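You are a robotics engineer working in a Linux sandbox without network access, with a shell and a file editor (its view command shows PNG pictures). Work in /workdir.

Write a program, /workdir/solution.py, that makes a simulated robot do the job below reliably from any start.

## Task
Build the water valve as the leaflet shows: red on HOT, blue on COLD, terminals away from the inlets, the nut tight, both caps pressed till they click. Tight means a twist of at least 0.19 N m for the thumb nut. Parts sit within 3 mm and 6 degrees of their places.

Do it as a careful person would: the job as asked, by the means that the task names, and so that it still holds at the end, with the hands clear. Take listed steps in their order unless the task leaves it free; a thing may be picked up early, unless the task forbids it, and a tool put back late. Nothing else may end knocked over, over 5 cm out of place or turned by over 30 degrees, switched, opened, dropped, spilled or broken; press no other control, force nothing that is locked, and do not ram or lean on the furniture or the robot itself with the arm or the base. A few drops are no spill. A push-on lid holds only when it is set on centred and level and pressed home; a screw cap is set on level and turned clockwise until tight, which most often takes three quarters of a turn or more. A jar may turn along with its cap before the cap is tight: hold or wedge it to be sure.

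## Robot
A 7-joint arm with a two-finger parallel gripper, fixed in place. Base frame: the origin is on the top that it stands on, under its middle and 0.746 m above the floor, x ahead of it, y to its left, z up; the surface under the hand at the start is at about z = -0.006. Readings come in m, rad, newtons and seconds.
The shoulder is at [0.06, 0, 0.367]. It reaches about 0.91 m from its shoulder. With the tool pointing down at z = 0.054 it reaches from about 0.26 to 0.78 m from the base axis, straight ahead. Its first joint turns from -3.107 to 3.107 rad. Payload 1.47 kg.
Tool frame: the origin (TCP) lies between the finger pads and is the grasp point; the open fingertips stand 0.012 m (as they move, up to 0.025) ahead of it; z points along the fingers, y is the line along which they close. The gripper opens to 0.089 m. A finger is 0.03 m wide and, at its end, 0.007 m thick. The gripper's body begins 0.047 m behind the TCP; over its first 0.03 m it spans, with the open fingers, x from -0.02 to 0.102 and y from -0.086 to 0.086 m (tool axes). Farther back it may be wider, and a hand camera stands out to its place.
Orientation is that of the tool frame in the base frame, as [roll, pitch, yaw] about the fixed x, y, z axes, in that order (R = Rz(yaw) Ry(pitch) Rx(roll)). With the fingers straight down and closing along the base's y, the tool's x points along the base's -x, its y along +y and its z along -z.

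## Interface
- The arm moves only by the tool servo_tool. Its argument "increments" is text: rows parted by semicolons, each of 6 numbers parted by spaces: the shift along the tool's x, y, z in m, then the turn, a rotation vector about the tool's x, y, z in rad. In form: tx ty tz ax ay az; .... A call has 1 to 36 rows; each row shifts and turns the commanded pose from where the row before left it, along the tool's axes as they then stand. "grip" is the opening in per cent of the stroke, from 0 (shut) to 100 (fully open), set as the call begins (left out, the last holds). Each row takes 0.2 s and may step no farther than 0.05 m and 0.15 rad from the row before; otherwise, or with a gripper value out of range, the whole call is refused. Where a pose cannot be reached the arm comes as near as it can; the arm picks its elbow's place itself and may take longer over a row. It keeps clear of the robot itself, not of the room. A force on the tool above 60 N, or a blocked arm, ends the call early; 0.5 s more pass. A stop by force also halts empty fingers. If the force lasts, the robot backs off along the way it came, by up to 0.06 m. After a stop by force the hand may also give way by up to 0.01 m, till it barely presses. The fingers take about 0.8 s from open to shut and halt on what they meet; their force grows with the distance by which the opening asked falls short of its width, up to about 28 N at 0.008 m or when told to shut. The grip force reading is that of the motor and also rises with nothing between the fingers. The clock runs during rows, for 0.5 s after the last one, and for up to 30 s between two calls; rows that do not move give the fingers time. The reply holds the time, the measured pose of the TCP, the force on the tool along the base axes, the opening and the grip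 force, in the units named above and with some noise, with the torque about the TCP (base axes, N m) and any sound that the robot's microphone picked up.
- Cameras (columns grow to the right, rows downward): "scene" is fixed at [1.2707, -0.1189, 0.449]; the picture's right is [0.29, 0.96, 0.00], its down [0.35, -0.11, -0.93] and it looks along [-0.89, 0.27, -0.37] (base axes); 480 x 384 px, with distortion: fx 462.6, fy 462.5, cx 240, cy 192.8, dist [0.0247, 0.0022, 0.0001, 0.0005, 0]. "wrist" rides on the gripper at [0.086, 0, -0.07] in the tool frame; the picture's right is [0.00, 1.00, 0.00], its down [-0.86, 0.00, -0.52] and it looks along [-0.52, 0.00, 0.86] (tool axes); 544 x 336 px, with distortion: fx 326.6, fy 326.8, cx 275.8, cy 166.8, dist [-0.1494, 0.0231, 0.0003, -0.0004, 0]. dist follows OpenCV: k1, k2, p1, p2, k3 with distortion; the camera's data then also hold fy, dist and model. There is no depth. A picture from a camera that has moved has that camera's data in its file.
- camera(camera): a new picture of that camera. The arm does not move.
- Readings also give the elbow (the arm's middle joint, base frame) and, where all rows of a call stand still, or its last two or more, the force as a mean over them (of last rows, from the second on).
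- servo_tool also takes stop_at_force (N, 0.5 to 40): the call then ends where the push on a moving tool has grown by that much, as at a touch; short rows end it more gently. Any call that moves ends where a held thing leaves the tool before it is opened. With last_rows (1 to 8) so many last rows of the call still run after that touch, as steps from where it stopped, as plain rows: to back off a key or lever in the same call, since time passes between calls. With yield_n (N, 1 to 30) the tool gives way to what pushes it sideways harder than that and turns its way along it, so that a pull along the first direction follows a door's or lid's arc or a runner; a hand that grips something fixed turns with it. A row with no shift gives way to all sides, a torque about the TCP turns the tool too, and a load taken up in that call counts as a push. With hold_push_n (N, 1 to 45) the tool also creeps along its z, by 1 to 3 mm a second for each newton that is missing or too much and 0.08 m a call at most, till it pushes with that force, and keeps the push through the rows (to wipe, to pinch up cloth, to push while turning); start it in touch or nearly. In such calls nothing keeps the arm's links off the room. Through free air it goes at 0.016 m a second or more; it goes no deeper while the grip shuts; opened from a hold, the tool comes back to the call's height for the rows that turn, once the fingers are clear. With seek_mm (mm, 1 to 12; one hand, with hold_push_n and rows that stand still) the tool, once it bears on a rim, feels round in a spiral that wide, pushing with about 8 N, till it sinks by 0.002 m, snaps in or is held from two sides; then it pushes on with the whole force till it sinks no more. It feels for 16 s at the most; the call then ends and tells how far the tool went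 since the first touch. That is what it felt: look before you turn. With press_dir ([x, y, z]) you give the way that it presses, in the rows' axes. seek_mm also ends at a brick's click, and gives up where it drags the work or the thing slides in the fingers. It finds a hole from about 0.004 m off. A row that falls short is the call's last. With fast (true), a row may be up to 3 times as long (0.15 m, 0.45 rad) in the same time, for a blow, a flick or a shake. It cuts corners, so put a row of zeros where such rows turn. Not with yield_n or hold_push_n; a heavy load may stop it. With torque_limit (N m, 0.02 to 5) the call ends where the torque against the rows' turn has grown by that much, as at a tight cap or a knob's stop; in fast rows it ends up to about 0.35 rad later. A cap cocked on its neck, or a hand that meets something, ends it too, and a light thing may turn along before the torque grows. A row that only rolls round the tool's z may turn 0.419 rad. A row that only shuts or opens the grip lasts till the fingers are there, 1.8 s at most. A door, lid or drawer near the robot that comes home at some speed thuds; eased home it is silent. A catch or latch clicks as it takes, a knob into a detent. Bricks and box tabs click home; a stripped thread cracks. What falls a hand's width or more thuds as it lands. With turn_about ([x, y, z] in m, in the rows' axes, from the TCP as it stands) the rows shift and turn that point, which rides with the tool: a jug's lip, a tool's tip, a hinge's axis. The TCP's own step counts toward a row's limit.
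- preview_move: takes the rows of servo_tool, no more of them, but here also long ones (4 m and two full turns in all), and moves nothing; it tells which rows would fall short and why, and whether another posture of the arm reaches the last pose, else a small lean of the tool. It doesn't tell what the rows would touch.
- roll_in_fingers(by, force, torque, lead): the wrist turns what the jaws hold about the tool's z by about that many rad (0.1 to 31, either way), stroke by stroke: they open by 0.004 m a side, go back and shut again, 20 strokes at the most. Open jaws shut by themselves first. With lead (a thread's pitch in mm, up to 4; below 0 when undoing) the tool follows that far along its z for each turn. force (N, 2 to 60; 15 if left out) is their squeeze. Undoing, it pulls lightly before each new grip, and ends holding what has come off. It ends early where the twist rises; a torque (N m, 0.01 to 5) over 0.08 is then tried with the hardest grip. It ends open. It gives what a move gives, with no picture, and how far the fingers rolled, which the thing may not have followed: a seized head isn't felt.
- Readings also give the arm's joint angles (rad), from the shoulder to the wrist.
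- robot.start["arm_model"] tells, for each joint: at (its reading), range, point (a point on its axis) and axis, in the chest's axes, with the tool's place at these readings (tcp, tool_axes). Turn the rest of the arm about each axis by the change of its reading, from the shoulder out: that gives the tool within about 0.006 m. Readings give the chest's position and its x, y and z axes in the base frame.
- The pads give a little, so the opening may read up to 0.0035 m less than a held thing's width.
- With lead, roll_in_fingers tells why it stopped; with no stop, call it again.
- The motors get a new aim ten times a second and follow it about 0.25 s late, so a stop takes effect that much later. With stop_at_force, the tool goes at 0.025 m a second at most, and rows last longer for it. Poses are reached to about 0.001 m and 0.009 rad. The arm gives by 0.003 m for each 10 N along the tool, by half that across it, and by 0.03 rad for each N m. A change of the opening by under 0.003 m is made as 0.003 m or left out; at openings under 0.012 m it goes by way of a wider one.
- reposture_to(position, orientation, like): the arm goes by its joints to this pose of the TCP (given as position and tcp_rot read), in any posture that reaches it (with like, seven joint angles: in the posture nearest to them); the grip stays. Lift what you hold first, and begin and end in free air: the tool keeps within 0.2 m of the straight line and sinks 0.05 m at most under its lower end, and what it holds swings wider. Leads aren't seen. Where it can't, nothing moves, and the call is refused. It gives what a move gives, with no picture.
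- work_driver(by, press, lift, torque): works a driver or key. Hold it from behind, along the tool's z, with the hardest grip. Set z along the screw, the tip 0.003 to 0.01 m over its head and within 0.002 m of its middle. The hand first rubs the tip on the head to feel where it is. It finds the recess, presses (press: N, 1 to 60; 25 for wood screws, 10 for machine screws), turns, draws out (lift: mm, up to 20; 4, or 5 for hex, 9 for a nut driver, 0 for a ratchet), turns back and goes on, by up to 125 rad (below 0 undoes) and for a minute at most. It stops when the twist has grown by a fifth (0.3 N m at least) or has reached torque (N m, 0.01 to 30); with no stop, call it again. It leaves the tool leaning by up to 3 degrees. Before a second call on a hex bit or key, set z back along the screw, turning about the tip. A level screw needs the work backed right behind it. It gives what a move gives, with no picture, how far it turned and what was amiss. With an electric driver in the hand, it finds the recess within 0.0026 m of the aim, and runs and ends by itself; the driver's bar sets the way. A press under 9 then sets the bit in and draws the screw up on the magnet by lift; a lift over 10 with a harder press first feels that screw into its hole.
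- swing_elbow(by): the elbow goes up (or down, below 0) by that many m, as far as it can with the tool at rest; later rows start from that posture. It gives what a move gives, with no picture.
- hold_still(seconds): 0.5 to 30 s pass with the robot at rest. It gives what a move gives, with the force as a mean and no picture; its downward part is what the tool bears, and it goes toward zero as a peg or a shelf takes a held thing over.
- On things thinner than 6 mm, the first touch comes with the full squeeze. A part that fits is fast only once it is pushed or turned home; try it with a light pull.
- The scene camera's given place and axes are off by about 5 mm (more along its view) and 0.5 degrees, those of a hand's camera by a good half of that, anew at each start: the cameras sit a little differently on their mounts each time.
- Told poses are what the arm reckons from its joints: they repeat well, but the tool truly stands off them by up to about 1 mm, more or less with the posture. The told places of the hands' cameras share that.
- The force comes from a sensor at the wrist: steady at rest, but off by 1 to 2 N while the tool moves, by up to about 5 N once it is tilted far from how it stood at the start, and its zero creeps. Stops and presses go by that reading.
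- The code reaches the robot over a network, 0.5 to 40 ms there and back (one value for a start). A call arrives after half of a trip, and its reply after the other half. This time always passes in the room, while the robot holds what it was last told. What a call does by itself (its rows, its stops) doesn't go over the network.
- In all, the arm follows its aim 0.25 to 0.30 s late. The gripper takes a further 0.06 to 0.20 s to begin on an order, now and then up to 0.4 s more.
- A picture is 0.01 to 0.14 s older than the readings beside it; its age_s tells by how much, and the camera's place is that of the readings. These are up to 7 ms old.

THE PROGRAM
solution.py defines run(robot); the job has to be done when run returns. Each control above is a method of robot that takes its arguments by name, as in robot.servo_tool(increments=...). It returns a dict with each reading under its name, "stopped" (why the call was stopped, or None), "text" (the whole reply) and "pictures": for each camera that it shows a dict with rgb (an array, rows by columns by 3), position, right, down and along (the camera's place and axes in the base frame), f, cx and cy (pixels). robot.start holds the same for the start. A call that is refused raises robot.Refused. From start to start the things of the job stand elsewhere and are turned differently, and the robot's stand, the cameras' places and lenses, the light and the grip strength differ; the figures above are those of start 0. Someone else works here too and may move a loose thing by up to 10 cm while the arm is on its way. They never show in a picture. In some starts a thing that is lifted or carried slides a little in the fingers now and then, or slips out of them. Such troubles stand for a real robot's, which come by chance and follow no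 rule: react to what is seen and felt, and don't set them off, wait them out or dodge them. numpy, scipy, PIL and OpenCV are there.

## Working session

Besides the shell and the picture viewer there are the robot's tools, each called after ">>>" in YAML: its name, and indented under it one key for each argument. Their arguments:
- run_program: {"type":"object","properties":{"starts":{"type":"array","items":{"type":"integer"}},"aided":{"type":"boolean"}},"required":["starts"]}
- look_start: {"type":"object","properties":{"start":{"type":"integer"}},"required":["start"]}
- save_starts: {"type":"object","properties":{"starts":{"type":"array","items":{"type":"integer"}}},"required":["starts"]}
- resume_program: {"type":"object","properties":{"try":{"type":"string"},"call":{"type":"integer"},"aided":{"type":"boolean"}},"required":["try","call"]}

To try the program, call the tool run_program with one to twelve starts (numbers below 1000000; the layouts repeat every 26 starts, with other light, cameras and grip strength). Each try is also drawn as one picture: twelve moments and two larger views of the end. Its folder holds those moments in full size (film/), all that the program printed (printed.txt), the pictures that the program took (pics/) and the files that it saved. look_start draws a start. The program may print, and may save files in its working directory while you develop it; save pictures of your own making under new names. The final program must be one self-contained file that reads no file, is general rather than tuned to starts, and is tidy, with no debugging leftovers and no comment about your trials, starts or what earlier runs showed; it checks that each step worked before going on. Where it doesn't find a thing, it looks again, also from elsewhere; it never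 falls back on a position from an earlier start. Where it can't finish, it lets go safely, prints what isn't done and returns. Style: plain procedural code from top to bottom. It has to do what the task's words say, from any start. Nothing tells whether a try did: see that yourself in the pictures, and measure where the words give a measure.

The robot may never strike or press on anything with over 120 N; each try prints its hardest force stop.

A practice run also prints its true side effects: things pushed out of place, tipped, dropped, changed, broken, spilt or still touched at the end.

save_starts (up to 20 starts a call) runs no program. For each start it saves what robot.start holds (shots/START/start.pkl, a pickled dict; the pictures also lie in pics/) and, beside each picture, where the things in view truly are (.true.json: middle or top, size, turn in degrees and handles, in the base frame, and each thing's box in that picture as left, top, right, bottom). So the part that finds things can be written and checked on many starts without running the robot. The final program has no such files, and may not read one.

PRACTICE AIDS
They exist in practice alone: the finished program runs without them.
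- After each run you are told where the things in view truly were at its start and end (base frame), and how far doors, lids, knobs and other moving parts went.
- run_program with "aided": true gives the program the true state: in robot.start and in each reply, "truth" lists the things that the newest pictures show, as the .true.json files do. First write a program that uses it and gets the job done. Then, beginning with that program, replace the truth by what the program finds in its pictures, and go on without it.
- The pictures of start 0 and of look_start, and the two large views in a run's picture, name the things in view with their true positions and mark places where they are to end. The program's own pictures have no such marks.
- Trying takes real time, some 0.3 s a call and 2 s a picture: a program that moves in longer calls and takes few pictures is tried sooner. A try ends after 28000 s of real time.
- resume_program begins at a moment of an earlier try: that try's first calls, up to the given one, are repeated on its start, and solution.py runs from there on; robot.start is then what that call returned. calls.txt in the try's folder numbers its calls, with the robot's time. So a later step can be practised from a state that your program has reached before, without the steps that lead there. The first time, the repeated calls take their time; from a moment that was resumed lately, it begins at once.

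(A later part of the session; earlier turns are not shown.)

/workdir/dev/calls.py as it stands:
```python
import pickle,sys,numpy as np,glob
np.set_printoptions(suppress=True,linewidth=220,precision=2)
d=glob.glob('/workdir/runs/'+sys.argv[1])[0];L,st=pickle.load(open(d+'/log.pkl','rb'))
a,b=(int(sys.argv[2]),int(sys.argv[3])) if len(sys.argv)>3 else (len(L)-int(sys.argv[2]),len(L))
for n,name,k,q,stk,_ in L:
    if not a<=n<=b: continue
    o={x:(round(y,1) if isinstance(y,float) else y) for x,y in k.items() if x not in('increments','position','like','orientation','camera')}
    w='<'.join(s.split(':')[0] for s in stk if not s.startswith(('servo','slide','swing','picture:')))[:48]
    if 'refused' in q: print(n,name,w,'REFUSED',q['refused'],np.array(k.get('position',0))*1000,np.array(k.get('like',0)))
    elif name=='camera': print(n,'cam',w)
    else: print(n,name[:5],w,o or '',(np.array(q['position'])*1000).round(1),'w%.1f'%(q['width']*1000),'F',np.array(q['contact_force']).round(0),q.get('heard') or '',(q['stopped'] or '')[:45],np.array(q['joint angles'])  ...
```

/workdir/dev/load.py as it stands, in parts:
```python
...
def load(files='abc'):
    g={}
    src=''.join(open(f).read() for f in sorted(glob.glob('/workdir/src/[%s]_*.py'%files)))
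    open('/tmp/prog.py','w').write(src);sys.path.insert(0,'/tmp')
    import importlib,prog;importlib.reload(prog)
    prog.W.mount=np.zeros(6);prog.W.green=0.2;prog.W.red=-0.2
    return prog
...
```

>>> run_program:
  starts: [0,4,6,9]
  aided: true

```text
start 0: the program ran to its end; ended at 893 s after 559 calls; force stops 0; side effects: none; picture: runs/015_start0/film.png
truly, at the start (base frame, m): valve diaphragm middle [0.486, 0.316, 0.003], turned 51.0 degrees; valve plunger middle [0.576, 0.085, 0.01], turned 16.0 degrees; guide tube middle [0.335, 0.028, 0.022], turned -30.0 degrees; red solenoid middle [0.383, 0.289, 0.007], turned 160.0 degrees; inlet screen middle [0.147, 0.229, 0.005], turned 169.0 degrees; valve diaphragm middle [0.189, 0.295, 0.003], turned -28.0 degrees; valve plunger middle [0.281, 0.072, 0.01], turned -88.0 degrees; guide tube middle [0.328, 0.154, 0.022], turned 80.0 degrees; blue solenoid middle [0.424, 0.019, 0.007], turned -159.0 degrees; inlet screen middle [0.483, 0.058, 0.005], turned -36.0 degrees; yoke plate middle [0.627, 0.247, 0.008], turned -17.0 degrees; red dust cap middle [0.593, 0.034, 0.007], turned -166.0 degrees; blue dust cap middle [0.783, 0.169, 0.007], turned -88.0 degrees; thumb nut middle [0.64, 0.167, 0.003], turned 118.0 degrees; leaflet middle [0.481, 0.479, 0.127], turned 10.0 degrees; plunger holder middle [0.287, 0.252, 0.01], turned 0.0 degrees
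truly, at the end (base frame, m): guide tube middle [0.444, 0.204, 0.061], turned -18.0 degrees; red solenoid middle [0.444, 0.212, 0.065], turned 1.0 degrees; guide tube middle [0.502, 0.205, 0.061], turned 71.0 degrees; blue solenoid middle [0.502, 0.213, 0.065], turned 1.0 degrees; yoke plate middle [0.473, 0.205, 0.079], turned 1.0 degrees; red dust cap middle [0.444, 0.153, 0.057], turned -76.0 degrees; blue dust cap middle [0.502, 0.153, 0.057], turned -6.0 degrees; thumb nut middle [0.473, 0.205, 0.089], turned 71.0 degrees; plate rest middle [0.627, 0.247, 0.0], turned -17.0 degrees; plunger holder middle [0.287, 0.252, 0.01], turned 0.0 degrees; leaflet middle [0.481, 0.479, 0.127], turned 10.0 degrees
The valve is built.
real 862 cpu 78

start 4: the program ran to its end; ended at 1038 s after 632 calls; force stops 0; side effects: none; picture: runs/015_start4/film.png
truly, at the start (base frame, m): valve diaphragm middle [0.378, 0.227, 0.001], turned -110.0 degrees; valve plunger middle [0.196, 0.027, 0.008], turned 70.0 degrees; guide tube middle [0.448, -0.028, 0.02], turned 46.0 degrees; red solenoid middle [0.739, 0.13, 0.005], turned -67.0 degrees; inlet screen middle [0.337, 0.091, 0.004], turned 136.0 degrees; valve diaphragm middle [0.377, 0.148, 0.001], turned 95.0 degrees; valve plunger middle [0.628, 0.088, 0.008], turned -81.0 degrees; guide tube middle [0.549, 0.251, 0.02], turned 163.0 degrees; blue solenoid middle [0.824, 0.188, 0.005], turned 13.0 degrees; inlet screen middle [0.47, 0.202, 0.004], turned -163.0 degrees; yoke plate middle [0.711, 0.203, 0.006], turned -16.0 degrees; red dust cap middle [0.87, 0.025, 0.005], turned -8.0 degrees; blue dust cap middle [0.591, -0.042, 0.005], turned -72.0 degrees; thumb nut middle [0.716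, -0.036, 0.001], turned 164.0 degrees; plunger holder middle [0.302, 0.181, -0.001], turned 5.0 degrees
truly, at the end (base frame, m): guide tube middle [0.462, 0.145, 0.059], turned 72.0 degrees; red solenoid middle [0.461, 0.152, 0.063], turned 4.0 degrees; guide tube middle [0.519, 0.151, 0.059], turned 156.0 degrees; blue solenoid middle [0.519, 0.158, 0.063], turned 6.0 degrees; yoke plate middle [0.491, 0.148, 0.078], turned 7.0 degrees; red dust cap middle [0.466, 0.093, 0.055], turned 88.0 degrees; blue dust cap middle [0.523, 0.098, 0.055], turned 24.0 degrees; thumb nut middle [0.49, 0.148, 0.088], turned 160.0 degrees; plate rest middle [0.711, 0.203, -0.002], turned -15.0 degrees; plunger holder middle [0.302, 0.181, -0.001], turned 5.0 degrees; leaflet middle [0.45, 0.402, 0.125], turned 10.0 degrees
The valve is built.
real 967 cpu 87

start 6: the program ran to its end; ended at 277 s after 189 calls; force stops 0; side effects: none; picture: runs/015_start6/film.png
truly, at the start (base frame, m): valve diaphragm middle [0.361, 0.129, 0.005], turned 13.0 degrees; valve plunger middle [0.293, -0.019, 0.012], turned -113.0 degrees; guide tube middle [0.255, -0.043, 0.024], turned 108.0 degrees; red solenoid middle [0.545, -0.12, 0.009], turned -65.0 degrees; inlet screen middle [0.478, -0.038, 0.008], turned -35.0 degrees; valve diaphragm middle [0.321, -0.187, 0.005], turned 162.0 degrees; valve plunger middle [0.333, 0.194, 0.012], turned 91.0 degrees; guide tube middle [0.402, -0.253, 0.024], turned -81.0 degrees; blue solenoid middle [0.482, -0.435, 0.009], turned 168.0 degrees; inlet screen middle [0.249, 0.113, 0.008], turned 70.0 degrees; yoke plate middle [0.617, -0.223, 0.01], turned -73.0 degrees; red dust cap middle [0.68, -0.194, 0.009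], turned 139.0 degrees; blue dust cap middle [0.596, -0.3, 0.009], turned 39.0 degrees; thumb nut middle [0.474, -0.269, 0.005], turned -116.0 degrees; leaflet middle [0.582, 0.079, 0.129], turned -54.0 degrees; plunger holder middle [0.348, 0.055, 0.003], turned -51.0 degrees
truly, at the end (base frame, m): valve diaphragm middle [0.446, -0.141, 0.041], turned -155.0 degrees; valve plunger middle [0.293, -0.019, 0.012], turned -113.0 degrees; guide tube middle [0.255, -0.043, 0.024], turned 108.0 degrees; red solenoid middle [0.545, -0.12, 0.009], turned -65.0 degrees; inlet screen middle [0.478, -0.038, 0.008], turned -35.0 degrees; valve diaphragm middle [0.41, -0.096, 0.041], turned 171.0 degrees; valve plunger middle [0.34, 0.215, 0.0], turned 164.0 degrees; guide tube middle [0.402, -0.253, 0.024], turned -81.0 degrees; blue solenoid middle [0.482, -0.435, 0.009], turned 168.0 degrees; inlet screen middle [0.249, 0.113, 0.008], turned 70.0 degrees; yoke plate middle [0.617, -0.223, 0.01], turned -73.0 degrees; red dust cap middle [0.68, -0.194, 0.009], turned 139.0 degrees; blue dust cap middle [0.596, -0.3, 0.009], turned 39.0 degrees; thumb nut middle [0.474, -0.269, 0.005], turned -116.0 degrees; plunger holder middle [0.348, 0.055, 0.003], turned -51.0 degrees; leaflet middle [0.589, 0.084, 0.129], turned -54.0 degrees
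diaphragm: it slipped out of the fingers; trying again
plunger: it slipped out of the fingers; trying again
Stopped: the fingers can not get at it. Not fitted: plunger, plunger, guide tube, guide tube, red solenoid, blue solenoid, yoke plate, thumb nut, inlet screen, inlet screen, red cap, blue cap
real 275 cpu 44

start 9: the program ran to its end; ended at 458 s after 347 calls; force stops 0; side effects: none; picture: runs/015_start9/film.png
truly, at the start (base frame, m): valve diaphragm middle [0.29, -0.025, 0.008], turned 49.0 degrees; valve plunger middle [0.439, 0.134, 0.016], turned 28.0 degrees; guide tube middle [0.57, -0.117, 0.027], turned 170.0 degrees; red solenoid middle [0.681, -0.335, 0.013], turned 11.0 degrees; inlet screen middle [0.237, 0.201, 0.011], turned 0.0 degrees; valve diaphragm middle [0.224, 0.014, 0.008], turned 122.0 degrees; valve plunger middle [0.253, 0.12, 0.016], turned -150.0 degrees; guide tube middle [0.302, 0.236, 0.027], turned 124.0 degrees; blue solenoid middle [0.556, -0.302, 0.013], turned 130.0 degrees; inlet screen middle [0.479, 0.063, 0.011], turned -40.0 degrees; yoke plate middle [0.67, -0.096, 0.013], turned -40.0 degrees; red dust cap middle [0.311, -0.206, 0.013], turned -140.0 degrees; blue dust cap middle [0.63, -0.193, 0.013], turned -126.0 degrees; thumb nut middle [0.311, -0.098, 0.008], turned 141.0 degrees
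truly, at the end (base frame, m): valve diaphragm middle [0.43, 0.001, 0.044], turned 38.0 degrees; valve plunger middle [0.439, 0.134, 0.016], turned 28.0 degrees; guide tube middle [0.57, -0.117, 0.027], turned 170.0 degrees; red solenoid middle [0.681, -0.335, 0.013], turned 11.0 degrees; inlet screen middle [0.237, 0.201, 0.011], turned 0.0 degrees; valve diaphragm middle [0.462, -0.369, 0.008], turned 28.0 degrees; valve plunger middle [0.253, 0.12, 0.016], turned -150.0 degrees; guide tube middle [0.302, 0.236, 0.027], turned 124.0 degrees; blue solenoid middle [0.556, -0.302, 0.013], turned 130.0 degrees; inlet screen middle [0.479, 0.063, 0.011], turned -40.0 degrees; yoke plate middle [0.67, -0.096, 0.013], turned -40.0 degrees; red dust cap middle [0.311, -0.206, 0.013], turned -140.0 degrees; blue dust cap middle [0.63, -0.193, 0.013], turned -126.0 degrees; thumb nut middle [0.311, -0.098, 0.008], turned 141.0 degrees; plate rest middle [0.67, -0.096, 0.006], turned -40.0 degrees
diaphragm: it slipped out of the fingers; trying again
diaphragm: the fingers shut to 24 mm; trying again
diaphragm: the fingers shut to 24 mm; trying again
diaphragm: the fingers shut to 24 mm; trying again
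diaphragm: the fingers shut to 24 mm; trying again
diaphragm: the fingers shut to 24 mm; trying again
diaphragm: the fingers shut to 24 mm; trying again
diaphragm: the fingers shut to 24 mm; trying again
diaphragm: the fingers shut to 24 mm; trying again
diaphragm: the fingers shut to 24 mm; trying again
Stopped: it went wrong too often. Not fitted: diaphragm, plunger, plunger, guide tube, guide tube, red solenoid, blue solenoid, yoke plate, thumb nut, inlet screen, inlet screen, red cap, blue cap
real 411 cpu 81
```

```bash
cd /workdir; grep -v "there\|locate" runs/015_start4/dev.txt | sed 's/; the commanded.*one//; s/  */ /g' | cut -c1-200; echo; sed 's/np.float64//g; s/array//g; s/  */ /g' runs/015_start6/dev.txt | cut -c1-240 | tail -n +5
```

```text
#4 valve 0.58
#28 leaflet 0.78 [ 0. 165.] 0.1
#59 measured [490.4 147.4 -7.4] 0.084 mount [-3.2 2.5 -5.6 2.3 3.6 -5.3] rise 6.5 [0.6, 0.67, 0.65, 0.7, 0.59, 0.68, 0.76, 0.65, 0.56]
#59 leaflet 0.77 [-10. 165.] 0.1
#69 grasp 0.4 polar [345.22 3.58 25.66 0.09 0. ] grip [ 5. 0. 33.3] yaw -2.62 (26.2, None) 626
#80 held [ 4.54 0.21 32.53] [ 4.3 0.22 32.16] [ 4.24 0. 32.16] [-0. -0.] 13.0
#85 line up [422.67 3.49 60.77 0.09 0. ] valve [0.2 0.47 0.69] servo [-0.02 -0.03 -0.03] sag [ 0.47 0.54 0.55 0.29 0.24 0. -0.17 -0.27]
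#87 in [-0.57 0.08 0.46] [-0.2, 0.6, 0.0] None
#91 seated [0.64 0.62 0.63 0.63 0.64 0.64 0.64 0.62 0.54 0.47 0.4 ]
#100 grasp 0.5 polar [395.81 3.76 25.81 0.08 0. ] grip [-5. -0. 33.3] yaw -2.44 (26.2, None) 624
#111 held [-4.98 -0.16 32.89] [-4.99 -0.08 32.68] [-5.06 -1.18 32.68] [-0. -0.] 13.0
#116 line up [488.08 3.46 61.28 0.12 0. ] valve [0.5 0.17 0.25] servo [-0. 0.31 0.08] sag [ 0.48 0.57 0.62 0.4 0.43 0.14 -0.02 -0.16]
#118 in [ 0.1 -0.09 6.19] [0.1, 0.6, -0.2] None
#119 seek [-1.2 -0.99 0.29] [0.8, 1.0, 0.1] stopped in row 3: it sank and bears again, or is held from two sides
#123 seated [0.61 0.73 0.78 0.78 0.79 0.79 0.79 0.78 0.76 0.69 0.57]
#132 grasp 0.4 polar [569.47 3.29 32.73 0.02 0. ] grip [ 5. -0. 41.14] yaw -2.97 (21, None) 36
#143 held [ 4.83 -0.32 40.71] [ 4.86 -0.44 39.14] [ 5.47 1.84 39.14] [-0. -0.] 7.9
#148 line up [422.05 3.49 70.74 0.09 -0. ] valve [0.38 0.42 0.69] servo [ 0.21 0.04 -0.16] sag [ 0.72 0.81 0.85 0.49 0.45 0.4 0.13 -0.29]
#150 in [ 0.5 0.11 -0.07] [-0.2, 0.9, -0.1] None
#154 seated [0.43 0.43 0.35 0.28 0.17 0.14 0.12 0.12 0.16 0.19 0.24]
#193 grasp 7.9 polar [145.71 3.33 33.21 -0.01 0.3 ] grip [ 4.88 0. 40.4 ] yaw -2.97 (21, np.float64(0.3)) 0
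#204 held [ 4.38 0.28 39.87] [ 5.08 -0.18 39.41] [ 6.01 -0.67 39.13] [-0. -0.] 7.9
#205 set down [ 515. -125. -7.] [471.86 2.87 31.78 0. 0.3 ]
#224 grasp 0.4 polar [470.1 2.87 33.56 -0.08 0. ] grip [-5. -0. 41.14] yaw 2.79 (21, None) 99
#235 held [-5.52 0.08 40.78] [-5.62 0. 40.12] [-5.79 -4.56 40.11] [-0. -0.] 7.9
#240 line up [488.71 3.46 71.72 0.12 -0. ] valve [ 0.33 -0. 0.54] servo [-0.41 0.33 -0.18] sag [0.29 0.95 0.88 0.88 0.75 0.47 0.65 0.73]
#242 in [-0.12 -0.36 -0.28] [-0.1, 1.0, -0.9] None
#246 seated [0.45 0.5 0.5 0.5 0.45 0.31 0.16 0.1 0.08 0.07 0.15]
#255 grasp 0.0 polar [389.46 3.07 51.32 0.07 0. ] grip [ 0. -0. 56.8] yaw 3.14 (26.2, None) 0
#266 held [-0.2 -0.16 56.48] [-0.17 -0.28 57.55] [-0.11 -0.11 57.55] [-0. -0.] 13.3
#271 line up [427.06 3.49 89.15 0.09 -0. ] valve [0.45 0.46 0.31] servo [-0.54 0.28 -0.35] sag [0.19 0.37 0.39 0.38 0.32 0.26 0.24 0.23]
#273 in [ 0.33 -0.22 0.88] [-0.4, 0.9, -0.5] None
#277 seated [0.43 0.45 0.46 0.45 0.4 0.34 0.26 0.2 0.16 0.13 0.12]
#286 grasp 0.0 polar [549.27 3.62 49.7 0.05 0. ] grip [-0. 0. 56.8] yaw -2.62 (26.2, None) 49
#297 held [-0.2 -0.09 56.4 ] [-0.06 0.04 55.89] [ 0.06 -0.42 55.88] [-0. -0.] 13.3
#302 line up [483.4 3.46 87.49 0.12 0. ] valve [ 0.37 -0.11 0.48] servo [-0.06 -0.2 0.09] sag [0.44 0.45 0.43 0.34 0.31 0.28 0.22 0.13]
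#304 in [ 0.24 0.22 13.15] [-0.4, 1.2, -0.9] None
#305 seek [0.84 0.52 0.55] [-4.6, -0.6, 6.1] None None
#309 seated [0.49 0.51 0.52 0.51 0.47 0.41 0.34 0.27 0.23 0.2 0.17]
#318 grasp 2.4 polar [675.77 3.33 29.77 -0.52 0. ] grip [ 9. -0. 36.55] yaw -2.27 (45, None) 62
#329 held [ 8.76 0.18 36.78] [ 8.93 -0.05 36.78] [ 9.58 0.24 36.78] [0.01 0.03] 31.7
#334 line up [418.76 3.48 87.08 0.59 0. ] valve [0.19 0.43 0.31] servo [0.15 0.09 0.18] sag [0.61 0.65 0.66 0.54 0.32 0.23 0.17 0.12]
#336 in [0.61 0.29 0.23] [-0.6, 0.8, -0.6] None
#340 seated [0.67 0.66 0.64 0.6 0.53 0.44 0.37 0.31 0.26 0.24 0.23]
#349 grasp 11.5 polar [768.35 3.35 21.6 0.74 -0.9 ] grip [-6.9 -0. 37.17] yaw -2.44 (45, np.float64(-0.9)) 39
#360 held [-6.9 -0.6 38.33] [-7.69 -0.5 38.36] [-7.78 -0.65 38.24] [-0.02 -0.03] 31.3
#361 set down [ 540. -145. -7.] [501.42 2.85 22.51 0. -0.9 ]
#380 grasp 2.7 polar [525.37 2.83 30.17 -1.56 0. ] grip [-9. -0. 36.55] yaw 2.27 (45, None) 276
#391 held [-8.38 -0.18 37.49] [-8.53 -0.71 38.05] [-9.01 -0.06 38.06] [0.01 0.04] 31.7
#396 line up [486.98 3.44 88.34 -1.12 0. ] valve [ 0.42 -0.04 0.8 ] servo [-0.43 0.06 0.24] sag [ 0.81 0.74 0.33 0.19 0.16 -0.01 -0.03 0.01]
#398 in [ 0.25 -0.17 -0.28] [-0.4, 1.2, -0.3] None
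#402 seated [0.58 0.64 0.64 0.64 0.64 0.59 0.53 0.49 0.47 0.47 0.43]
#411 grasp 3.4 polar [649.27 3.47 24.72 -0.6 0. ] grip [38.5 0. 19.77] yaw 0.0 (39, None) 103
#422 held [38.43 0.27 20.45] [38.69 -0.2 20.11] [39.11 -0.37 20.11] [0. 0.01] 25.9
#427 line up [417.09 3.49 96.41 -0.27 -0. ] valve [0.26 0.49 0.8 ] servo [ 0.15 -0.22 -0.09] sag [0.81 0.82 0.82 0.73 0.65 0.52 0.4 0.28]
#429 in [0.14 0.04 4.48] [-0.3, 0.7, 0.2] None
#433 seated [0.74 0.75 0.75 0.76 0.76 0.74 0.72 0.71 0.7 0.68 0.64]
#441 grasp 0.0 polar [656.94 3.09 23.76 0.06 0. ] grip [ 0. -0. 30.82] yaw 3.14 (37.8, None) 0
#452 held [ 0.26 0.01 31.36] [ 0.36 0.13 31.28] [ 0.4 0.06 31.28] [-0. -0.] 24.5
#457 line up [454.54 3.47 110.58 0.1 -0. ] valve [0.43 0.2 0.21] servo [-0.14 0.06 -0.02] sag [ 0.81 0.81 0.75 0.23 -0.12 -0.15 -0.05 -0. ]
#459 in [-0.25 -0.22 6.13] [-0.2, 1.4, -0.2] None
#460 roll [ 1.49 -0.04 120.4 ] 19.199 None None [0.939, 0.422, -0.583, 2.285, 0.454, 0.539, 3.067]
#461 roll [ 0.47 -0.25 117.9 ] 15.708 None None [0.935, 0.428, -0.581, 2.283, 0.475, 0.543, 3.056]
#462 roll [ 0.3 0.06 118.9 ] 2.618 the twist at the wrist rose to the torque asked for None [0.787, 0.389, -0.436, 2.293, 0.346, 0.515, 2.443]
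#465 seated [0.56 0.65 0.66 0.65 0.66 0.59 0.43 0.25 0.17 0.17 0.19]
#473 grasp 0.3 polar [290.98 3.46 28.23 0.03 0. ] grip [ 0. -0. 35.96] yaw -2.79 (31.8, None) 383
#484 held [-0.25 0.07 35.73] [-0.52 0.15 36.01] [-0.86 -0.08 36.01] [-0. -0.] 18.0
#489 line up [416.53 3.37 78.6 1.43 0.01] valve [-0.29 0.4 0.28] servo [-0.08 -0.14 -0.6 ] sag [ 0.32 0.5 0.55 0.26 0.24 0.18 0.04 -0.07]
#491 in [ 0.46 -0.33 8.41] [0.4, 0.9, -0.4] None
#492 seek [ 0.06 -1.63 -0.29] [0.9, 1.4, 0.2] stopped in row 3: it sank and bears again, or is held from two sides
#496 seated [0.44 0.52 0.56 0.55 0.55 0.49 0.38 0.27 0.26 0.26 0.24]
#505 grasp 1.3 polar [459.66 3.62 31.06 1.27 0. ] grip [-9. -0. 35.96] yaw -1.4 (31.8, None) 125
#516 held [-9.15 -0.56 35.31] [-9.79 -0.18 37.31] [-9.76 -0.21 37.31] [-0. -0.] 18.4
#521 line up [482.62 3.34 79.91 -0.47 -0. ] valve [0.06 0.48 0.13] servo [-0.01 -0.2 -0.39] sag [ 0.15 0.26 0.2 0.09 0. 0.05 0.05 -0.03]
#523 in [0.06 0.02 1.05] [0.2, 1.3, 0.2] None
#527 seated [0.24 0.35 0.39 0.37 0.35 0.34 0.3 0.28 0.27 0.28 0.29]
#536 grasp 8.8 polar [794.81 3.17 22.85 -0.03 -0.45] grip [ 0.56 -0. 33.73] yaw 3.14 (45, np.float64(-0.45)) 0
#547 held [-0.36 -0.11 33.71] [-0.31 -0.07 33.76] [-0.12 -0.1 33.85] [-0. -0.] 32.0
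#548 set down [ 535. -165. -7.] [502.84 2.81 23.17 0. -0.45]
#567 grasp 1.6 polar [516.76 2.81 25.46 -0.02 0. ] grip [ 0. 0. 32.55] yaw 2.79 (45, None) 336
#578 held [-0.72 0.07 33.29] [-0.7 0.05 33.52] [-0.16 0.17 33.52] [-0. -0.] 32.0
#583 line up [416.45 3.37 76.12 1.43 0. ] valve [-0.11 0.37 0.45] servo [-0.08 0.02 -0.18] sag [0.69 0.73 0.74 0.71 0.38 0.1 0.04 0.04]
#585 in [ 0.66 -0.72 0.91] [0.1, 0.9, -0.7] None
#586 press [ 0.86 -0.52 0.71] [-3.3, -2.8, 8.6] None 
#591 top [ 0.4 2.03 -1.38] [-18.4, -2.2, 44.6] None snap
#594 seated [0.87 0.87 0.86 0.86 0.81 0.74 0.66 0.56 0.49 0.41 0.35]
#603 grasp 1.7 polar [532.35 3.06 25.3 0.08 0. ] grip [ 0. -0. 32.55] yaw 3.14 (45, None) 0
#614 held [-0.2 -0.37 32.55] [-0.15 -0.47 32.67] [-0.18 -0.25 32.67] [-0. -0.] 31.7
#619 line up [473.9 3.35 75.27 1.45 -0. ] valve [-0.25 -0.3 0.35] servo [-0.05 -0.06 -0.03] sag [0.66 0.7 0.66 0.39 0.08 0.04 0.02 0.02]
#621 in [ 0.15 -0.58 0.81] [0.3, 1.1, 0.0] None
#622 press [1.15 0.02 0.61] [-4.5, -0.9, 8.4] None 
#627 top [ 0.82 0.43 -1.03] [-21.1, -4.7, 43.3] None snap
#630 seated [0.86 0.87 0.86 0.86 0.84 0.77 0.68 0.57 0.45 0.39 0.36]

#69 locate diaphragm [ 321. -188.] 0.8 [(([ 321.7, -187.4, -3.5]), (1.0), 0.85, 0.34), (([ 325. , -186.2, 13.5]), (-1.0), 0.41, -0.44)]
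#69 grasp 0.5 polar [317.01 2.52 30.58 -0.08 0. ] grip [ 5. -0. 33.3] yaw 2.44 (26.2, None) 0
#75 there 0.85
#78 there 0.77
#80 held [ 4.9 -0.25 33.31] [ 4.81 -0.16 33.56] [ 4.88 -0.63 33.55] [-0. -0.] 12.7
#85 line up [358.65 2.88 66.06 -0.27 0. ] valve [-0.17 0.06 0.57] servo [ 0.11 -0.33 0.06] sag [ 0.73 0.74 0.52 0.23 0.24 -0.09 -0.11 -0.1 ]
#87 in [ 0.24 -0.29 -0.3 ] [0.2, 0.3, 0.3] None
#91 seated [0.57 0.58 0.59 0.62 0.62 0.62 0.6 0.56 0.51 0.44 0.36]
#100 locate diaphragm [361. 128.] 0.74 [(([361.5, 128.5, -3.5]), (1.0), 0.84, 0.37), (([362.1, 132.7, 13.5]), (-1.0), 0.37, -0.48)]
#100 grasp 0.6 polar [330.61 3.56 30.19 0.98 0. ] grip [-5. -0. 33.3] yaw -1.75 (26.2, None) 257
#106 there 0.79
#109 there 0.71
#111 held [-5.59 -0.28 33.4 ] [-5.64 -0.73 33.58] [-5.92 -0.04 33.58] [-0. -0.] 12.3
#114 SETBACK it slipped out of the fingers
#123 locate diaphragm [434. 8.] 1.0 []
#133 locate diaphragm [494. 19.] 0.78 [(([493.7, 18.9, -3.5]), (1.0), 0.77, 0.35), (([495.9, 17.4, 13.5]), (-1.0), 0.4, -0.37)]
#133 grasp 1.7 polar [427.12 3.17 30.62 -2.47 0. ] grip [-9. 0. 33.3] yaw 0.7 (26.2, None) 50
#139 there 0.79
#142 there 0.55
#144 held [-9.12 0.11 32.98] [-9.03 0.21 33.46] [-9.11 0.2 33.46] [-0. -0.] 12.7
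#149 line up [420.75 2.79 65.96 -0.18 -0. ] valve [ 0.02 -0.07 0.29] servo [-0.06 -0.14 -0.54] sag [0.38 0.66 0.7 0.47 0.25 0.19 0.05 0.04]
#151 in [-0.21 0.04 6.28] [0.1, 0.4, -0.1] None
#152 seek [-1.01 -0.06 0.68] [1.3, 2.1, 7.4] None None
#156 seated [0.61 0.67 0.66 0.65 0.67 0.68 0.66 0.65 0.59 0.52 0.44]
#165 locate plunger [334. 194.] 0.8 [(([333.8, 193.3, -3.5]), (1.0), 0.83, 0.83)]
#165 grasp 0.5 polar [330.37 3.75 37.97 0.26 0. ] grip [ 5. -0. 41.14] yaw -2.27 (21, None) 28
#171 there 0.69
#174 there 0.73
#176 held [ 5.02 0.02 40.86] [ 5.11 -0.4 40.79] [ 4.73 0.96 40.79] [-0. -0.] 8.0
#177 SETBACK it slipped out of the fingers
#187 locate plunger [330. 189.] 1.0 [(([334.1, 198.3, 0.5]), (0.0), 0.53, 0.53)]
```

```bash
cd /workdir; sed 's/np.float64//g; s/array//g; s/  */ /g' runs/015_start9/dev.txt | cut -c1-240 | sed -n '12,34p'; cd dev; python3 calls.py 015_start9 108 120
```

```text
#86 seek [-2.09 0.15 -0.96] [0.4, 0.0, 0.9] stopped in row 3: it sank and bears again, or is held from two sides; the commanded pose is now the measured one None
#90 seated [0.5 0.56 0.58 0.59 0.59 0.58 0.55 0.56 0.52 0.44 0.38]
#99 locate diaphragm [223. 14.] 0.76 [(([223. , 13.9, -0.3]), (1.0), 0.75, 0.37), (([231. , 17.4, 12. ]), (-0.4), 0.35, -0.4)]
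#99 grasp 7.9 polar [172.01 3.22 33.36 -0.08 0.3 ] grip [ 2.64 -0. 33.33] yaw 3.14 (26.2, (0.3)) 25
#105 there 0.81
#108 there 0.67
#110 held [ 2.27 0.71 33.58] [ 1.72 0.81 34.79] [ 1.66 0.24 34.81] [-0. -0.] 12.8
#111 set down [ 425. -335. -0.] [495.43 2.4 33.48 0. 0.3 ]
#130 locate diaphragm [ 419. -329.] 1.0 [(([ 419.4, -329.3, -0.3]), (1.0), 0.84, 0.35), (([ 419.2, -331.4, 16.7]), (-1.0), 0.45, -0.4)]
#130 grasp 0.5 polar [492.45 2.4 33.39 0.04 0. ] grip [-5. 0. 33.3] yaw 2.44 (26.2, None) 578
#136 there 0.84
#139 there 0.77
#141 held [-5.33 0.06 33.09] [-5.32 0.33 32.83] [-5.31 0.16 32.83] [-0. -0.] 12.8
#143 SETBACK it slipped out of the fingers
#152 locate diaphragm [ 424. -333.] 1.0 []
#162 locate diaphragm [ 460. -372.] 0.76 [(([ 460.1, -369. , -0.3]), (1.0), 0.39, -0.38), (([ 460. , -371.6, 16.7]), (-1.0), 0.77, 0.17)]
#162 grasp 44.0 polar [545.87 2.39 24.82 0.23 0. ] grip [-0. -0. 9.] yaw -2.62 (24.2, (0.0)) 666
#168 there 0.66
#172 there 0.59
#174 SETBACK the fingers shut to 24 mm
#184 locate diaphragm [ 460. -372.] 0.77 [(([ 460.9, -368.4, -0.3]), (1.0), 0.35, -0.42), (([ 460.2, -371.1, 16.7]), (-1.0), 0.77, 0.15)]
#184 grasp 44.0 polar [545.69 2.39 25.19 0.22 0. ] grip [0. 0. 9.] yaw -2.62 (24.2, (0.0)) 662
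#190 there 0.68
108 cam still_there<take<fetch<do_step
109 servo set_fingers<take<fetch<do_step {'grip': 0.0} [231.8  14.7  33.5] w12.8 F [-0.  0.  0.]   
110 cam take<fetch<do_step
111 servo take<fetch<do_step  [231.4  14.2  94.4] w12.8 F [0. 0. 0.]   
112 servo travel<set_down<fetch<do_step  [231.3  14.3  94.1] w12.8 F [ 0. -0.  0.]   
113 servo travel<set_down<fetch<do_step  [231.   14.1 175.8] w12.8 F [-0.  0.  1.]   
114 repos travel<set_down<fetch<do_step  [ 424.8 -335.3  173.7] w12.8 F [ 0. -0.  0.]   
115 servo set_down<fetch<do_step  [ 425.7 -335.6   93.7] w12.8 F [-0.  0.  0.]   
116 servo set_down<fetch<do_step {'stop_at_force': 4} [ 425.  -334.9   43.2] w12.8 F [ 0. -0.  0.]   
117 servo set_down<fetch<do_step {'stop_at_force': 2.5} [ 425.  -335.    33.5] w12.8 F [-0. -0.  1.]  stopped in row 13: the force on the tool chan 
118 servo set_down<fetch<do_step  [ 425.  -335.    33.5] w12.8 F [-0. -0.  0.]   
119 servo set_fingers<let_go<set_down<fetch<do_step {'grip': 32.4} [ 425.  -335.    33.4] w28.8 F [-0. -0.  0.]   
120 servo set_down<fetch<do_step  [ 435.1 -343.6   76.7] w28.8 F [-0. -0.  0.]   
```

```bash
cd /workdir; for d in runs/009*; do echo "$d: $(grep -v '^rp' $d/printed.txt | awk '/^(SLID|GONE|MOVED)/{k=$1" "$2" "$3; if(k!=last) print NR": "$0; last=k}' | cut -c1-62 | sed 's/  */ /g' | tr '\n' ';')"; done; cd dev; cat > held.py <<'E'
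from load import *
from scipy.spatial.transform import Rotation
def tool(q):
    T=np.eye(4);T[:3,:3]=Rotation.from_euler('xyz',q['tcp_rot']).as_matrix();T[:3,3]=np.array(q['position'])*1000;return T
if __name__=='__main__':
    L,st=pickle.load(open('/workdir/runs/'+sys.argv[1]+'/log.pkl','rb'))
    for n,name,k,q,stk,_ in L:
        if int(sys.argv[2])<=n<=int(sys.argv[3]):
            if 'position' in q: T=tool(q);m=q
            l=[t for t in q.get('truth') or [] if sys.argv[4] in t['name']]
            if l:
                t=min(l,key=lambda t:np.linalg.norm(np.array(t['centre'])*1000-T[:3,3]))
                print(n,name[:5],m['time_s'],T[:3,3].round(),'in tool',((np.array(t['centre'])*1000-T[:3,3])@T[:3,:3]).round(1),t['centre'],t['yaw'],t['tilt'],m['width'],m['grasp_force'],(q.get('stopped') or '')[:50],q.get('heard') or '')
E
python3 held.py 015_start6 108 116 diaph; python3 held.py 015_start6 174 189 'valve plu';python3 held.py 015_start9 139 145 diaph
```

```text
runs/009_start1: 14: SLID guide tube carry [ 0.1 0.1 -0.2] 1 [0.488, 0.107, 0.;41: SLID red dust cap up [ 12.5 -109.8 142.2] 4 [0.759, 0.03;
runs/009_start14: 9: SLID valve plunger up [-0.6 0.4 -0.3] 1 [0.401, 0.107, 0.1;17: SLID guide tube up [-0.4 0.5 0.1] 1 [0.391, 0.193, 0.137;33: SLID inlet screen up [-0.1 0.1 -0.3] 4 [0.237, 0.392, 0.1;
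runs/009_start17: 1: MOVED down valve diaphragm [0.55, 0.006, 0.007] 107.0 [0.53;2: SLID valve diaphragm up [ 3.1 -2.8 71.4] 0 [0.535, 0.012, 0;9: SLID valve plunger up [ 0.8 -0.2 -0.3] 1 [0.433, 0.009, 0.1;17: SLID guide tube up [-0.6 -0. 0.2] 1 [0.407, -0.269, 0.13;25: SLID red solenoid up [-0.5 0.1 0.3] 1 [0.518, -0.241, 0.;
runs/009_start2: 6: SLID valve diaphragm carry [-0.6 -0.4 0.1] 1 [0.512, 0.17,;22: SLID guide tube carry [ 0.1 1.1 -0. ] 1 [0.512, 0.17, 0.1;29: SLID blue solenoid up [-0.4 -0.8 -0.7] 1 [0.456, 0.087, 0.;41: SLID inlet screen up [ 0.2 -0.3 0.9] 1 [0.505, 0.151, 0.1;46: SLID blue dust cap carry [0.2 0.2 0.3] 1 [0.511, 0.17, 0.1;
runs/009_start20: 6: SLID valve plunger carry [ 0.7 0.7 -0.5] 1 [0.417, 0.136, ;35: SLID inlet screen back [-0.7 -0.4 2.5] 0 [0.35, 0.058, 0.;37: SLID blue dust cap up [ 0.4 0.6 -0.8] 1 [0.407, 0.068, 0.;
runs/009_start3: 1: SLID valve diaphragm up [-0.4 0.6 -0. ] 1 [0.522, 0.183, 0;13: SLID guide tube up [-0.5 -0.1 -0.8] 1 [0.333, 0.129, 0.137;33: SLID inlet screen up [-0.1 -0.4 -0.3] 1 [0.654, 0.214, 0.1;
runs/009_start4: 9: SLID valve plunger up [-0.4 -0.6 -0.3] 1 [0.627, 0.088, 0.1;25: MOVED lower inlet screen [0.337, 0.091, 0.004] 136.0 [0.23;26: SLID inlet screen up [ 0.6 0.5 141. ] 0 [0.234, 0.09, 0;
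runs/009_start5: 1: SLID valve diaphragm up [-0.1 0.1 0.9] 1 [0.618, 0.003, 0;25: SLID yoke plate up [ 1. -3.9 133.2] 0 [0.325, -0.191, 0;
runs/009_start6: 9: SLID valve plunger up [0.4 0.3 0.5] 1 [0.333, 0.194, 0.145];21: SLID blue solenoid up [ 27.6 -46.2 122.2] 90 [0.534, -0.42;24: SLID yoke plate up [-10.9 -20.1 134.6] 2 [0.632, -0.206, 0;27: MOVED above red dust cap [0.68, -0.194, 0.009] 139.0 [0.68;28: SLID thumb nut up [-0.7 0.7 -0.2] 1 [0.473, -0.269, 0.146;32: SLID inlet screen up [ 0.7 -0.2 -0.4] 1 [0.478, -0.038, 0.;
runs/009_start7: 5: SLID valve diaphragm up [0.1 0.8 0.2] 1 [0.362, 0.077, 0.14;9: SLID valve plunger up [-0.1 0.5 0.3] 1 [0.585, 0.209, 0.1;19: SLID red solenoid back [ 0.3 -0.3 0.6] 1 [0.466, 0.058, 0;25: SLID yoke plate up [ 1.8 -0.8 67.6] 0 [0.692, 0.178, 0.008;
runs/009_start8: 13: SLID guide tube up [ 0.3 -0.2 0.2] 1 [0.321, 0.219, 0.137;22: SLID blue solenoid carry [ 0.5 0.4 -0.1] 1 [0.418, 0.275,;34: SLID inlet screen carry [-0.3 0.3 -0.1] 1 [0.415, 0.267, ;
runs/009_start9: 9: SLID guide tube up [-0.9 0.2 3.9] 1 [0.301, 0.235, 0.132];17: SLID yoke plate up [ -0.8 0.9 133. ] 0 [0.694, -0.079, 0;21: SLID inlet screen carry [-0.4 0.2 -0.2] 1 [0.425, -0.042,;
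108 servo 153.6 [362. 134.  30.] in tool [-5.1 -0.7 25.1] [0.361, 0.129, 0.005] 13.0 0 0.026 0.1  
109 camer 153.6 [362. 134.  30.] in tool [-5.1 -0.7 25.1] [0.361, 0.129, 0.005] 13.0 0 0.026 0.1  
110 servo 155.3 [363. 134.  30.] in tool [-6.1  0.3 25.3] [0.362, 0.128, 0.005] 12.0 0 0.0123 27.8  
111 camer 155.3 [363. 134.  30.] in tool [-6.1  0.3 25.3] [0.362, 0.128, 0.005] 12.0 0 0.0123 27.8  
112 servo 157.4 [362. 133.  91.] in tool [-6.3  0.2 24.7] [0.361, 0.127, 0.066] 12.0 0 0.0123 27.9  
113 servo 158.6 [362. 133. 172.] in tool [-6.1 -0.  25.5] [0.361, 0.127, 0.147] 12.0 0 0.0123 27.8  
114 repos 160.1 [434.   8. 174.] in tool [-64.5  84.2 133.4] [0.41, -0.096, 0.041] 171.0 0 0.0 22.1 the held thing left the tool; the commanded pose i thud
115 servo 161.1 [433.  16. 194.] in tool [-69.3  90.2 153.5] [0.41, -0.096, 0.041] 171.0 0 0.0 22.1  
116 repos 162.7 [408.  52. 172.] in tool [ 16.7  35.1 186.4] [0.493, 0.019, 0.005] 95.0 0 0.0 22.1  Traceback (most recent call last):
  File "/workdir/dev/held.py", line 12, in <module>
    t=min(l,key=lambda t:np.linalg.norm(np.array(t['centre'])*1000-T[:3,3]))
  File "/workdir/dev/held.py", line 12, in <lambda>
    t=min(l,key=lambda t:np.linalg.norm(np.array(t['centre'])*1000-T[:3,3]))
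                                                                   ^
NameError: name 'T' is not defined. Did you mean: 't'?
Traceback (most recent call last):
  File "/workdir/dev/held.py", line 12, in <module>
    t=min(l,key=lambda t:np.linalg.norm(np.array(t['centre'])*1000-T[:3,3]))
  File "/workdir/dev/held.py", line 12, in <lambda>
    t=min(l,key=lambda t:np.linalg.norm(np.array(t['centre'])*1000-T[:3,3]))
                                                                   ^
NameError: name 'T' is not defined. Did you mean: 't'?
```

```bash
cd /workdir/dev; sed -i "s/^        if int(sys.argv\[2\])<=n<=int(sys.argv\[3\]):/        if 'position' in q: T=tool(q);m=q\n&/" held.py; python3 held.py 015_start6 175 189 'valve plu';python3 held.py 015_start9 140 144 diaph; python3 calls.py 015_start6 133 146 | cut -c1-150; python3 held.py 015_start6 100 150 leaflet | awk '{print $1,$(NF-6),$(NF-5),$(NF-4)}' | uniq -f1;  grep -A3 "locate" ../runs/015_start4/dev.txt | grep "locate plu" | cut -c1-200
```

```text
175 servo 262.6 [331. 190.  38.] in tool [ 4.9  0.3 25.7] [0.334, 0.193, 0.012] 90.0 1 0.008 27.7  
176 camer 262.6 [331. 190.  38.] in tool [ 4.9  0.3 25.7] [0.334, 0.193, 0.012] 90.0 1 0.008 27.7  
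177 servo 264.9 [330. 189.  98.] in tool [13.6 -3.9 86.1] [0.336, 0.202, 0.012] 97.0 34 0.0 21.1 stopped in row 7: the held thing left the tool; th 
178 servo 265.9 [330. 189. 118.] in tool [ 26.   -9.1 117.7] [0.34, 0.215, 0.0] 164.0 90 0.0 20.7  
179 servo 266.9 [330. 189. 172.] in tool [ 26.2  -8.8 171.7] [0.34, 0.215, 0.0] 164.0 90 0.0 20.7  
180 repos 268.3 [290. 216. 172.] in tool [-16.4  29.5 175.6] [0.34, 0.215, 0.0] 164.0 90 0.0 20.7  
181 servo 269.5 [290. 215. 131.] in tool [ -3.4  29.8 137.5] [0.34, 0.215, 0.0] 164.0 90 0.0887 0.1  
182 camer 269.5 [290. 215. 131.] in tool [ -3.4  29.8 137.5] [0.34, 0.215, 0.0] 164.0 90 0.0887 0.1  
183 servo 270.3 [290. 215. 132.] in tool [ -3.6  29.7 137.7] [0.34, 0.215, 0.0] 164.0 90 0.0887 0.1  
184 servo 271.4 [290. 215. 172.] in tool [-17.3  29.7 175.7] [0.34, 0.215, 0.0] 164.0 90 0.0887 0.1  
185 repos 272.8 [341. 141. 172.] in tool [-17.1 -60.5 176.2] [0.34, 0.215, 0.0] 164.0 90 0.0887 0.0  
186 servo 274.0 [341. 142. 132.] in tool [ -3.5 -60.6 137.9] [0.34, 0.215, 0.0] 164.0 90 0.0887 0.1  
187 camer 274.0 [341. 142. 132.] in tool [ -3.5 -60.6 137.9] [0.34, 0.215, 0.0] 164.0 90 0.0887 0.1  
188 servo 276.5 [336. 138. 150.] in tool [ -3.6 -60.6 158.1] [0.34, 0.215, 0.0] 164.0 90 0.0887 0.0  
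189 servo 277.3 [340. 140. 172.] in tool [-16.  -61.  176.3] [0.34, 0.215, 0.0] 164.0 90 0.0887 0.1  
140 servo 188.3 [ 424. -332.   33.] in tool [-4.4  0.3 25.2] [0.42, -0.33, 0.008] 79.0 0 0.0128 28.5  
141 camer 188.3 [ 424. -332.   33.] in tool [-4.4  0.3 25.2] [0.42, -0.33, 0.008] 79.0 0 0.0128 28.5  
142 servo 190.3 [ 423. -332.   93.] in tool [-4.9  0.2 25.3] [0.419, -0.329, 0.068] 79.0 0 0.0128 27.6  
143 servo 191.6 [ 424. -333.  175.] in tool [ 53.5   6.3 166.7] [0.46, -0.372, 0.008] 26.0 180 0.0 22.8 stopped in row 3: the held thing left the tool; th thud
144 servo 192.5 [ 423. -333.  194.] in tool [ 54.3   6.  186.2] [0.46, -0.372, 0.008] 26.0 180 0.0 22.5  
133 cam picture_from<locate<fetch<do_step
134 servo travel<take<fetch<do_step  [471.4 -26.9 131.8] w88.7 F [ 0.  0. -0.]   
135 servo travel<take<fetch<do_step  [470.9 -27.  171.6] w88.7 F [-0.  0. -0.]   
136 repos travel<take<fetch<do_step  [487.   13.4 171.6] w88.7 F [0. 0. 0.]   
137 servo take<fetch<do_step {'grip': 47.4} [487.5  12.7  96.4] w42.0 F [0. 0. 0.]   
138 servo take<fetch<do_step {'stop_at_force': 5} [487.   13.   56.5] w42.0 F [0. 0. 0.]   
139 cam still_there<take<fetch<do_step
140 servo set_fingers<take<fetch<do_step {'grip': 29.4} [487.   13.   56.5] w26.0 F [0. 0. 0.]   
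141 servo take<fetch<do_step {'stop_at_force': 4} [486.8  13.1  30.2] w26.0 F [0. 0. 0.]   
142 cam still_there<take<fetch<do_step
143 servo set_fingers<take<fetch<do_step {'grip': 0.0} [486.8  13.1  30.3] w12.7 F [0. 1. 0.]   
144 cam take<fetch<do_step
145 servo take<fetch<do_step  [486.8  13.4  89.7] w12.7 F [ 0.  0. -0.]   
146 servo travel<line_up<fit<do_step  [486.3  13.4 171.1] w12.7 F [ 0.  0. -0.]   
100 [0.582, 0.079, 0.129]
114 the tool; the
115 [0.582, 0.079, 0.129]
145 [0.589, 0.084, 0.129]
#132 locate plunger [628.  88.] 0.74 [(array([627.8,  87.4,  -7.4]), np.float64(1.0), 0.74, 0.74)]
#163 locate plunger [273. 197.] 0.5 [(array([258.2, 192.8,  -3.4]), np.float64(0.0), 0.37, -0.04)]
#173 locate plunger [450. -49.] 0.47 [(array([441.3, -21.5,  -7.4]), np.float64(1.0), 0.37, -0.39), (array([460.1, -29.2,  -7.4]), np.float64(1.0), 0.36, -0.4), (array([464.7, -28.5,  -3.4]), np.float
#183 locate plunger [457. 181.] 0.49 [(array([473. , 204.5,  -7.4]), np.float64(1.0), 0.45, -0.34), (array([490.5, 188.5,  -7.4]), np.float64(1.0), 0.43, 0.11), (array([452. , 189. ,  -3.4]), np.float
#193 locate plunger [197.  24.] 0.46 [(array([195.1,  25.9,  -7.4]), np.float64(1.0), 0.55, 0.55)]
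#224 locate plunger [ 509. -123.] 1.0 [(array([ 508.6, -123. ,   -7.4]), np.float64(1.0), 0.76, 0.76)]
```

```bash
cd /workdir/dev; cat > ins.py <<'E'
# summary of insertions
import sys,glob,re,numpy as np
np.set_printoptions(suppress=True,linewidth=220,precision=1)
vec=lambda l:[np.array(x.replace(',',' ').split(),float) for x in re.findall(r'\[([-\d\. ,e+]+)\]',l)]
for d in sorted(glob.glob('/workdir/runs/'+sys.argv[1])):
    o=[]
    for l in open(d+'/dev.txt'):
        if ' locate ' in l: kind=l.split('[')[0].split()[-1]
        if ' held [' in l: g=vec(l)[1]
        if 'line up' in l: p=vec(l)[0];h=p[1]+p[3];R=np.array([[-np.cos(h),-np.sin(h)],[-np.sin(h),np.cos(h)]])
        if '  in [' in l: v=vec(l)[0];o.append('%s g%.0f in%s z%.1f'%(kind[:4],g[0],R@v[:2],v[2]))
        if ' seek [' in l: v=vec(l)[0];o[-1]+=' SEEK%s z%.1f'%(R@v[:2],v[2])
    print(d.split('/')[-1],'; '.join(x for x in o if 'SEEK' in x or 'all' in sys.argv),'| n',len(o))
E
python3 ins.py '01[45]*' all
```

```text
014_start0  | n 0
014_start4 diap g5 in[-0.2 -0.3] z0.5; diap g-5 in[ 0.3 -0. ] z7.2 | n 2
014_start6 diap g5 in[-0.2 -0.2] z0.4; diap g-5 in[0.  0.3] z6.9 SEEK[-1.9  0.3] z-0.5; plun g-0 in[ 0.1 -0.2] z0.2; plun g-0 in[ 0.4 -0. ] z-0.4 | n 4
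014_start9  | n 0
015_start0 diap g5 in[0.1 0.1] z-0.0; diap g-5 in[ 0.2 -0.2] z6.6 SEEK[-0.9  0.5] z0.4; plun g5 in[0.4 0.4] z0.8; plun g-6 in[-0.1  0.3] z-0.8; tube g-0 in[ 0.9 -0.3] z-0.4; tube g-0 in[0.4 0.2] z0.8; sole g-9 in[-0.6  0.1] z0.6; sole g9 in[-0.5  0.7] z0.5; plat g-38 in[ 0.1 -0.2] z3.8; nut g-0 in[ 0.4 -0.2] z13.2 SEEK[-0.9 -0.7] z6.2; scre g-0 in[0.3 0.4] z8.4 SEEK[-1.  -0.5] z-0.4; scre g-1 in[0.2 0.5] z-0.2; cap g-0 in[-0.   0.6] z0.4; cap g-0 in[-0.3  0.3] z1.4 | n 14
015_start4 diap g4 in[-0.5 -0.3] z0.5; diap g-5 in[0.1 0.1] z6.2 SEEK[-1.5  0.4] z0.3; plun g5 in[0.5 0.1] z-0.1; plun g-6 in[-0.3  0.3] z-0.3; tube g-0 in[0.2 0.3] z0.9; tube g-0 in[ 0.3 -0.1] z13.2 SEEK[ 1.  -0.1] z0.6; sole g9 in[0.6 0.3] z0.2; sole g-9 in[ 0.3 -0.1] z-0.3; plat g39 in[ 0.1 -0. ] z4.5; nut g0 in[-0.3  0.1] z6.1; scre g-1 in[-0.4  0.4] z8.4 SEEK[-1.6 -0.1] z-0.3; scre g-10 in[ 0.1 -0. ] z1.1; cap g-1 in[-0.8  0.6] z0.9; cap g-0 in[-0.6  0.1] z0.8 | n 14
015_start6 diap g5 in[0.4 0.1] z-0.3; diap g-9 in[-0.2  0.1] z6.3 SEEK[-0.8  0.6] z0.7 | n 2
015_start9 diap g4 in[-0.  -0.1] z5.7 SEEK[-2.   0.6] z-1.0 | n 1
```

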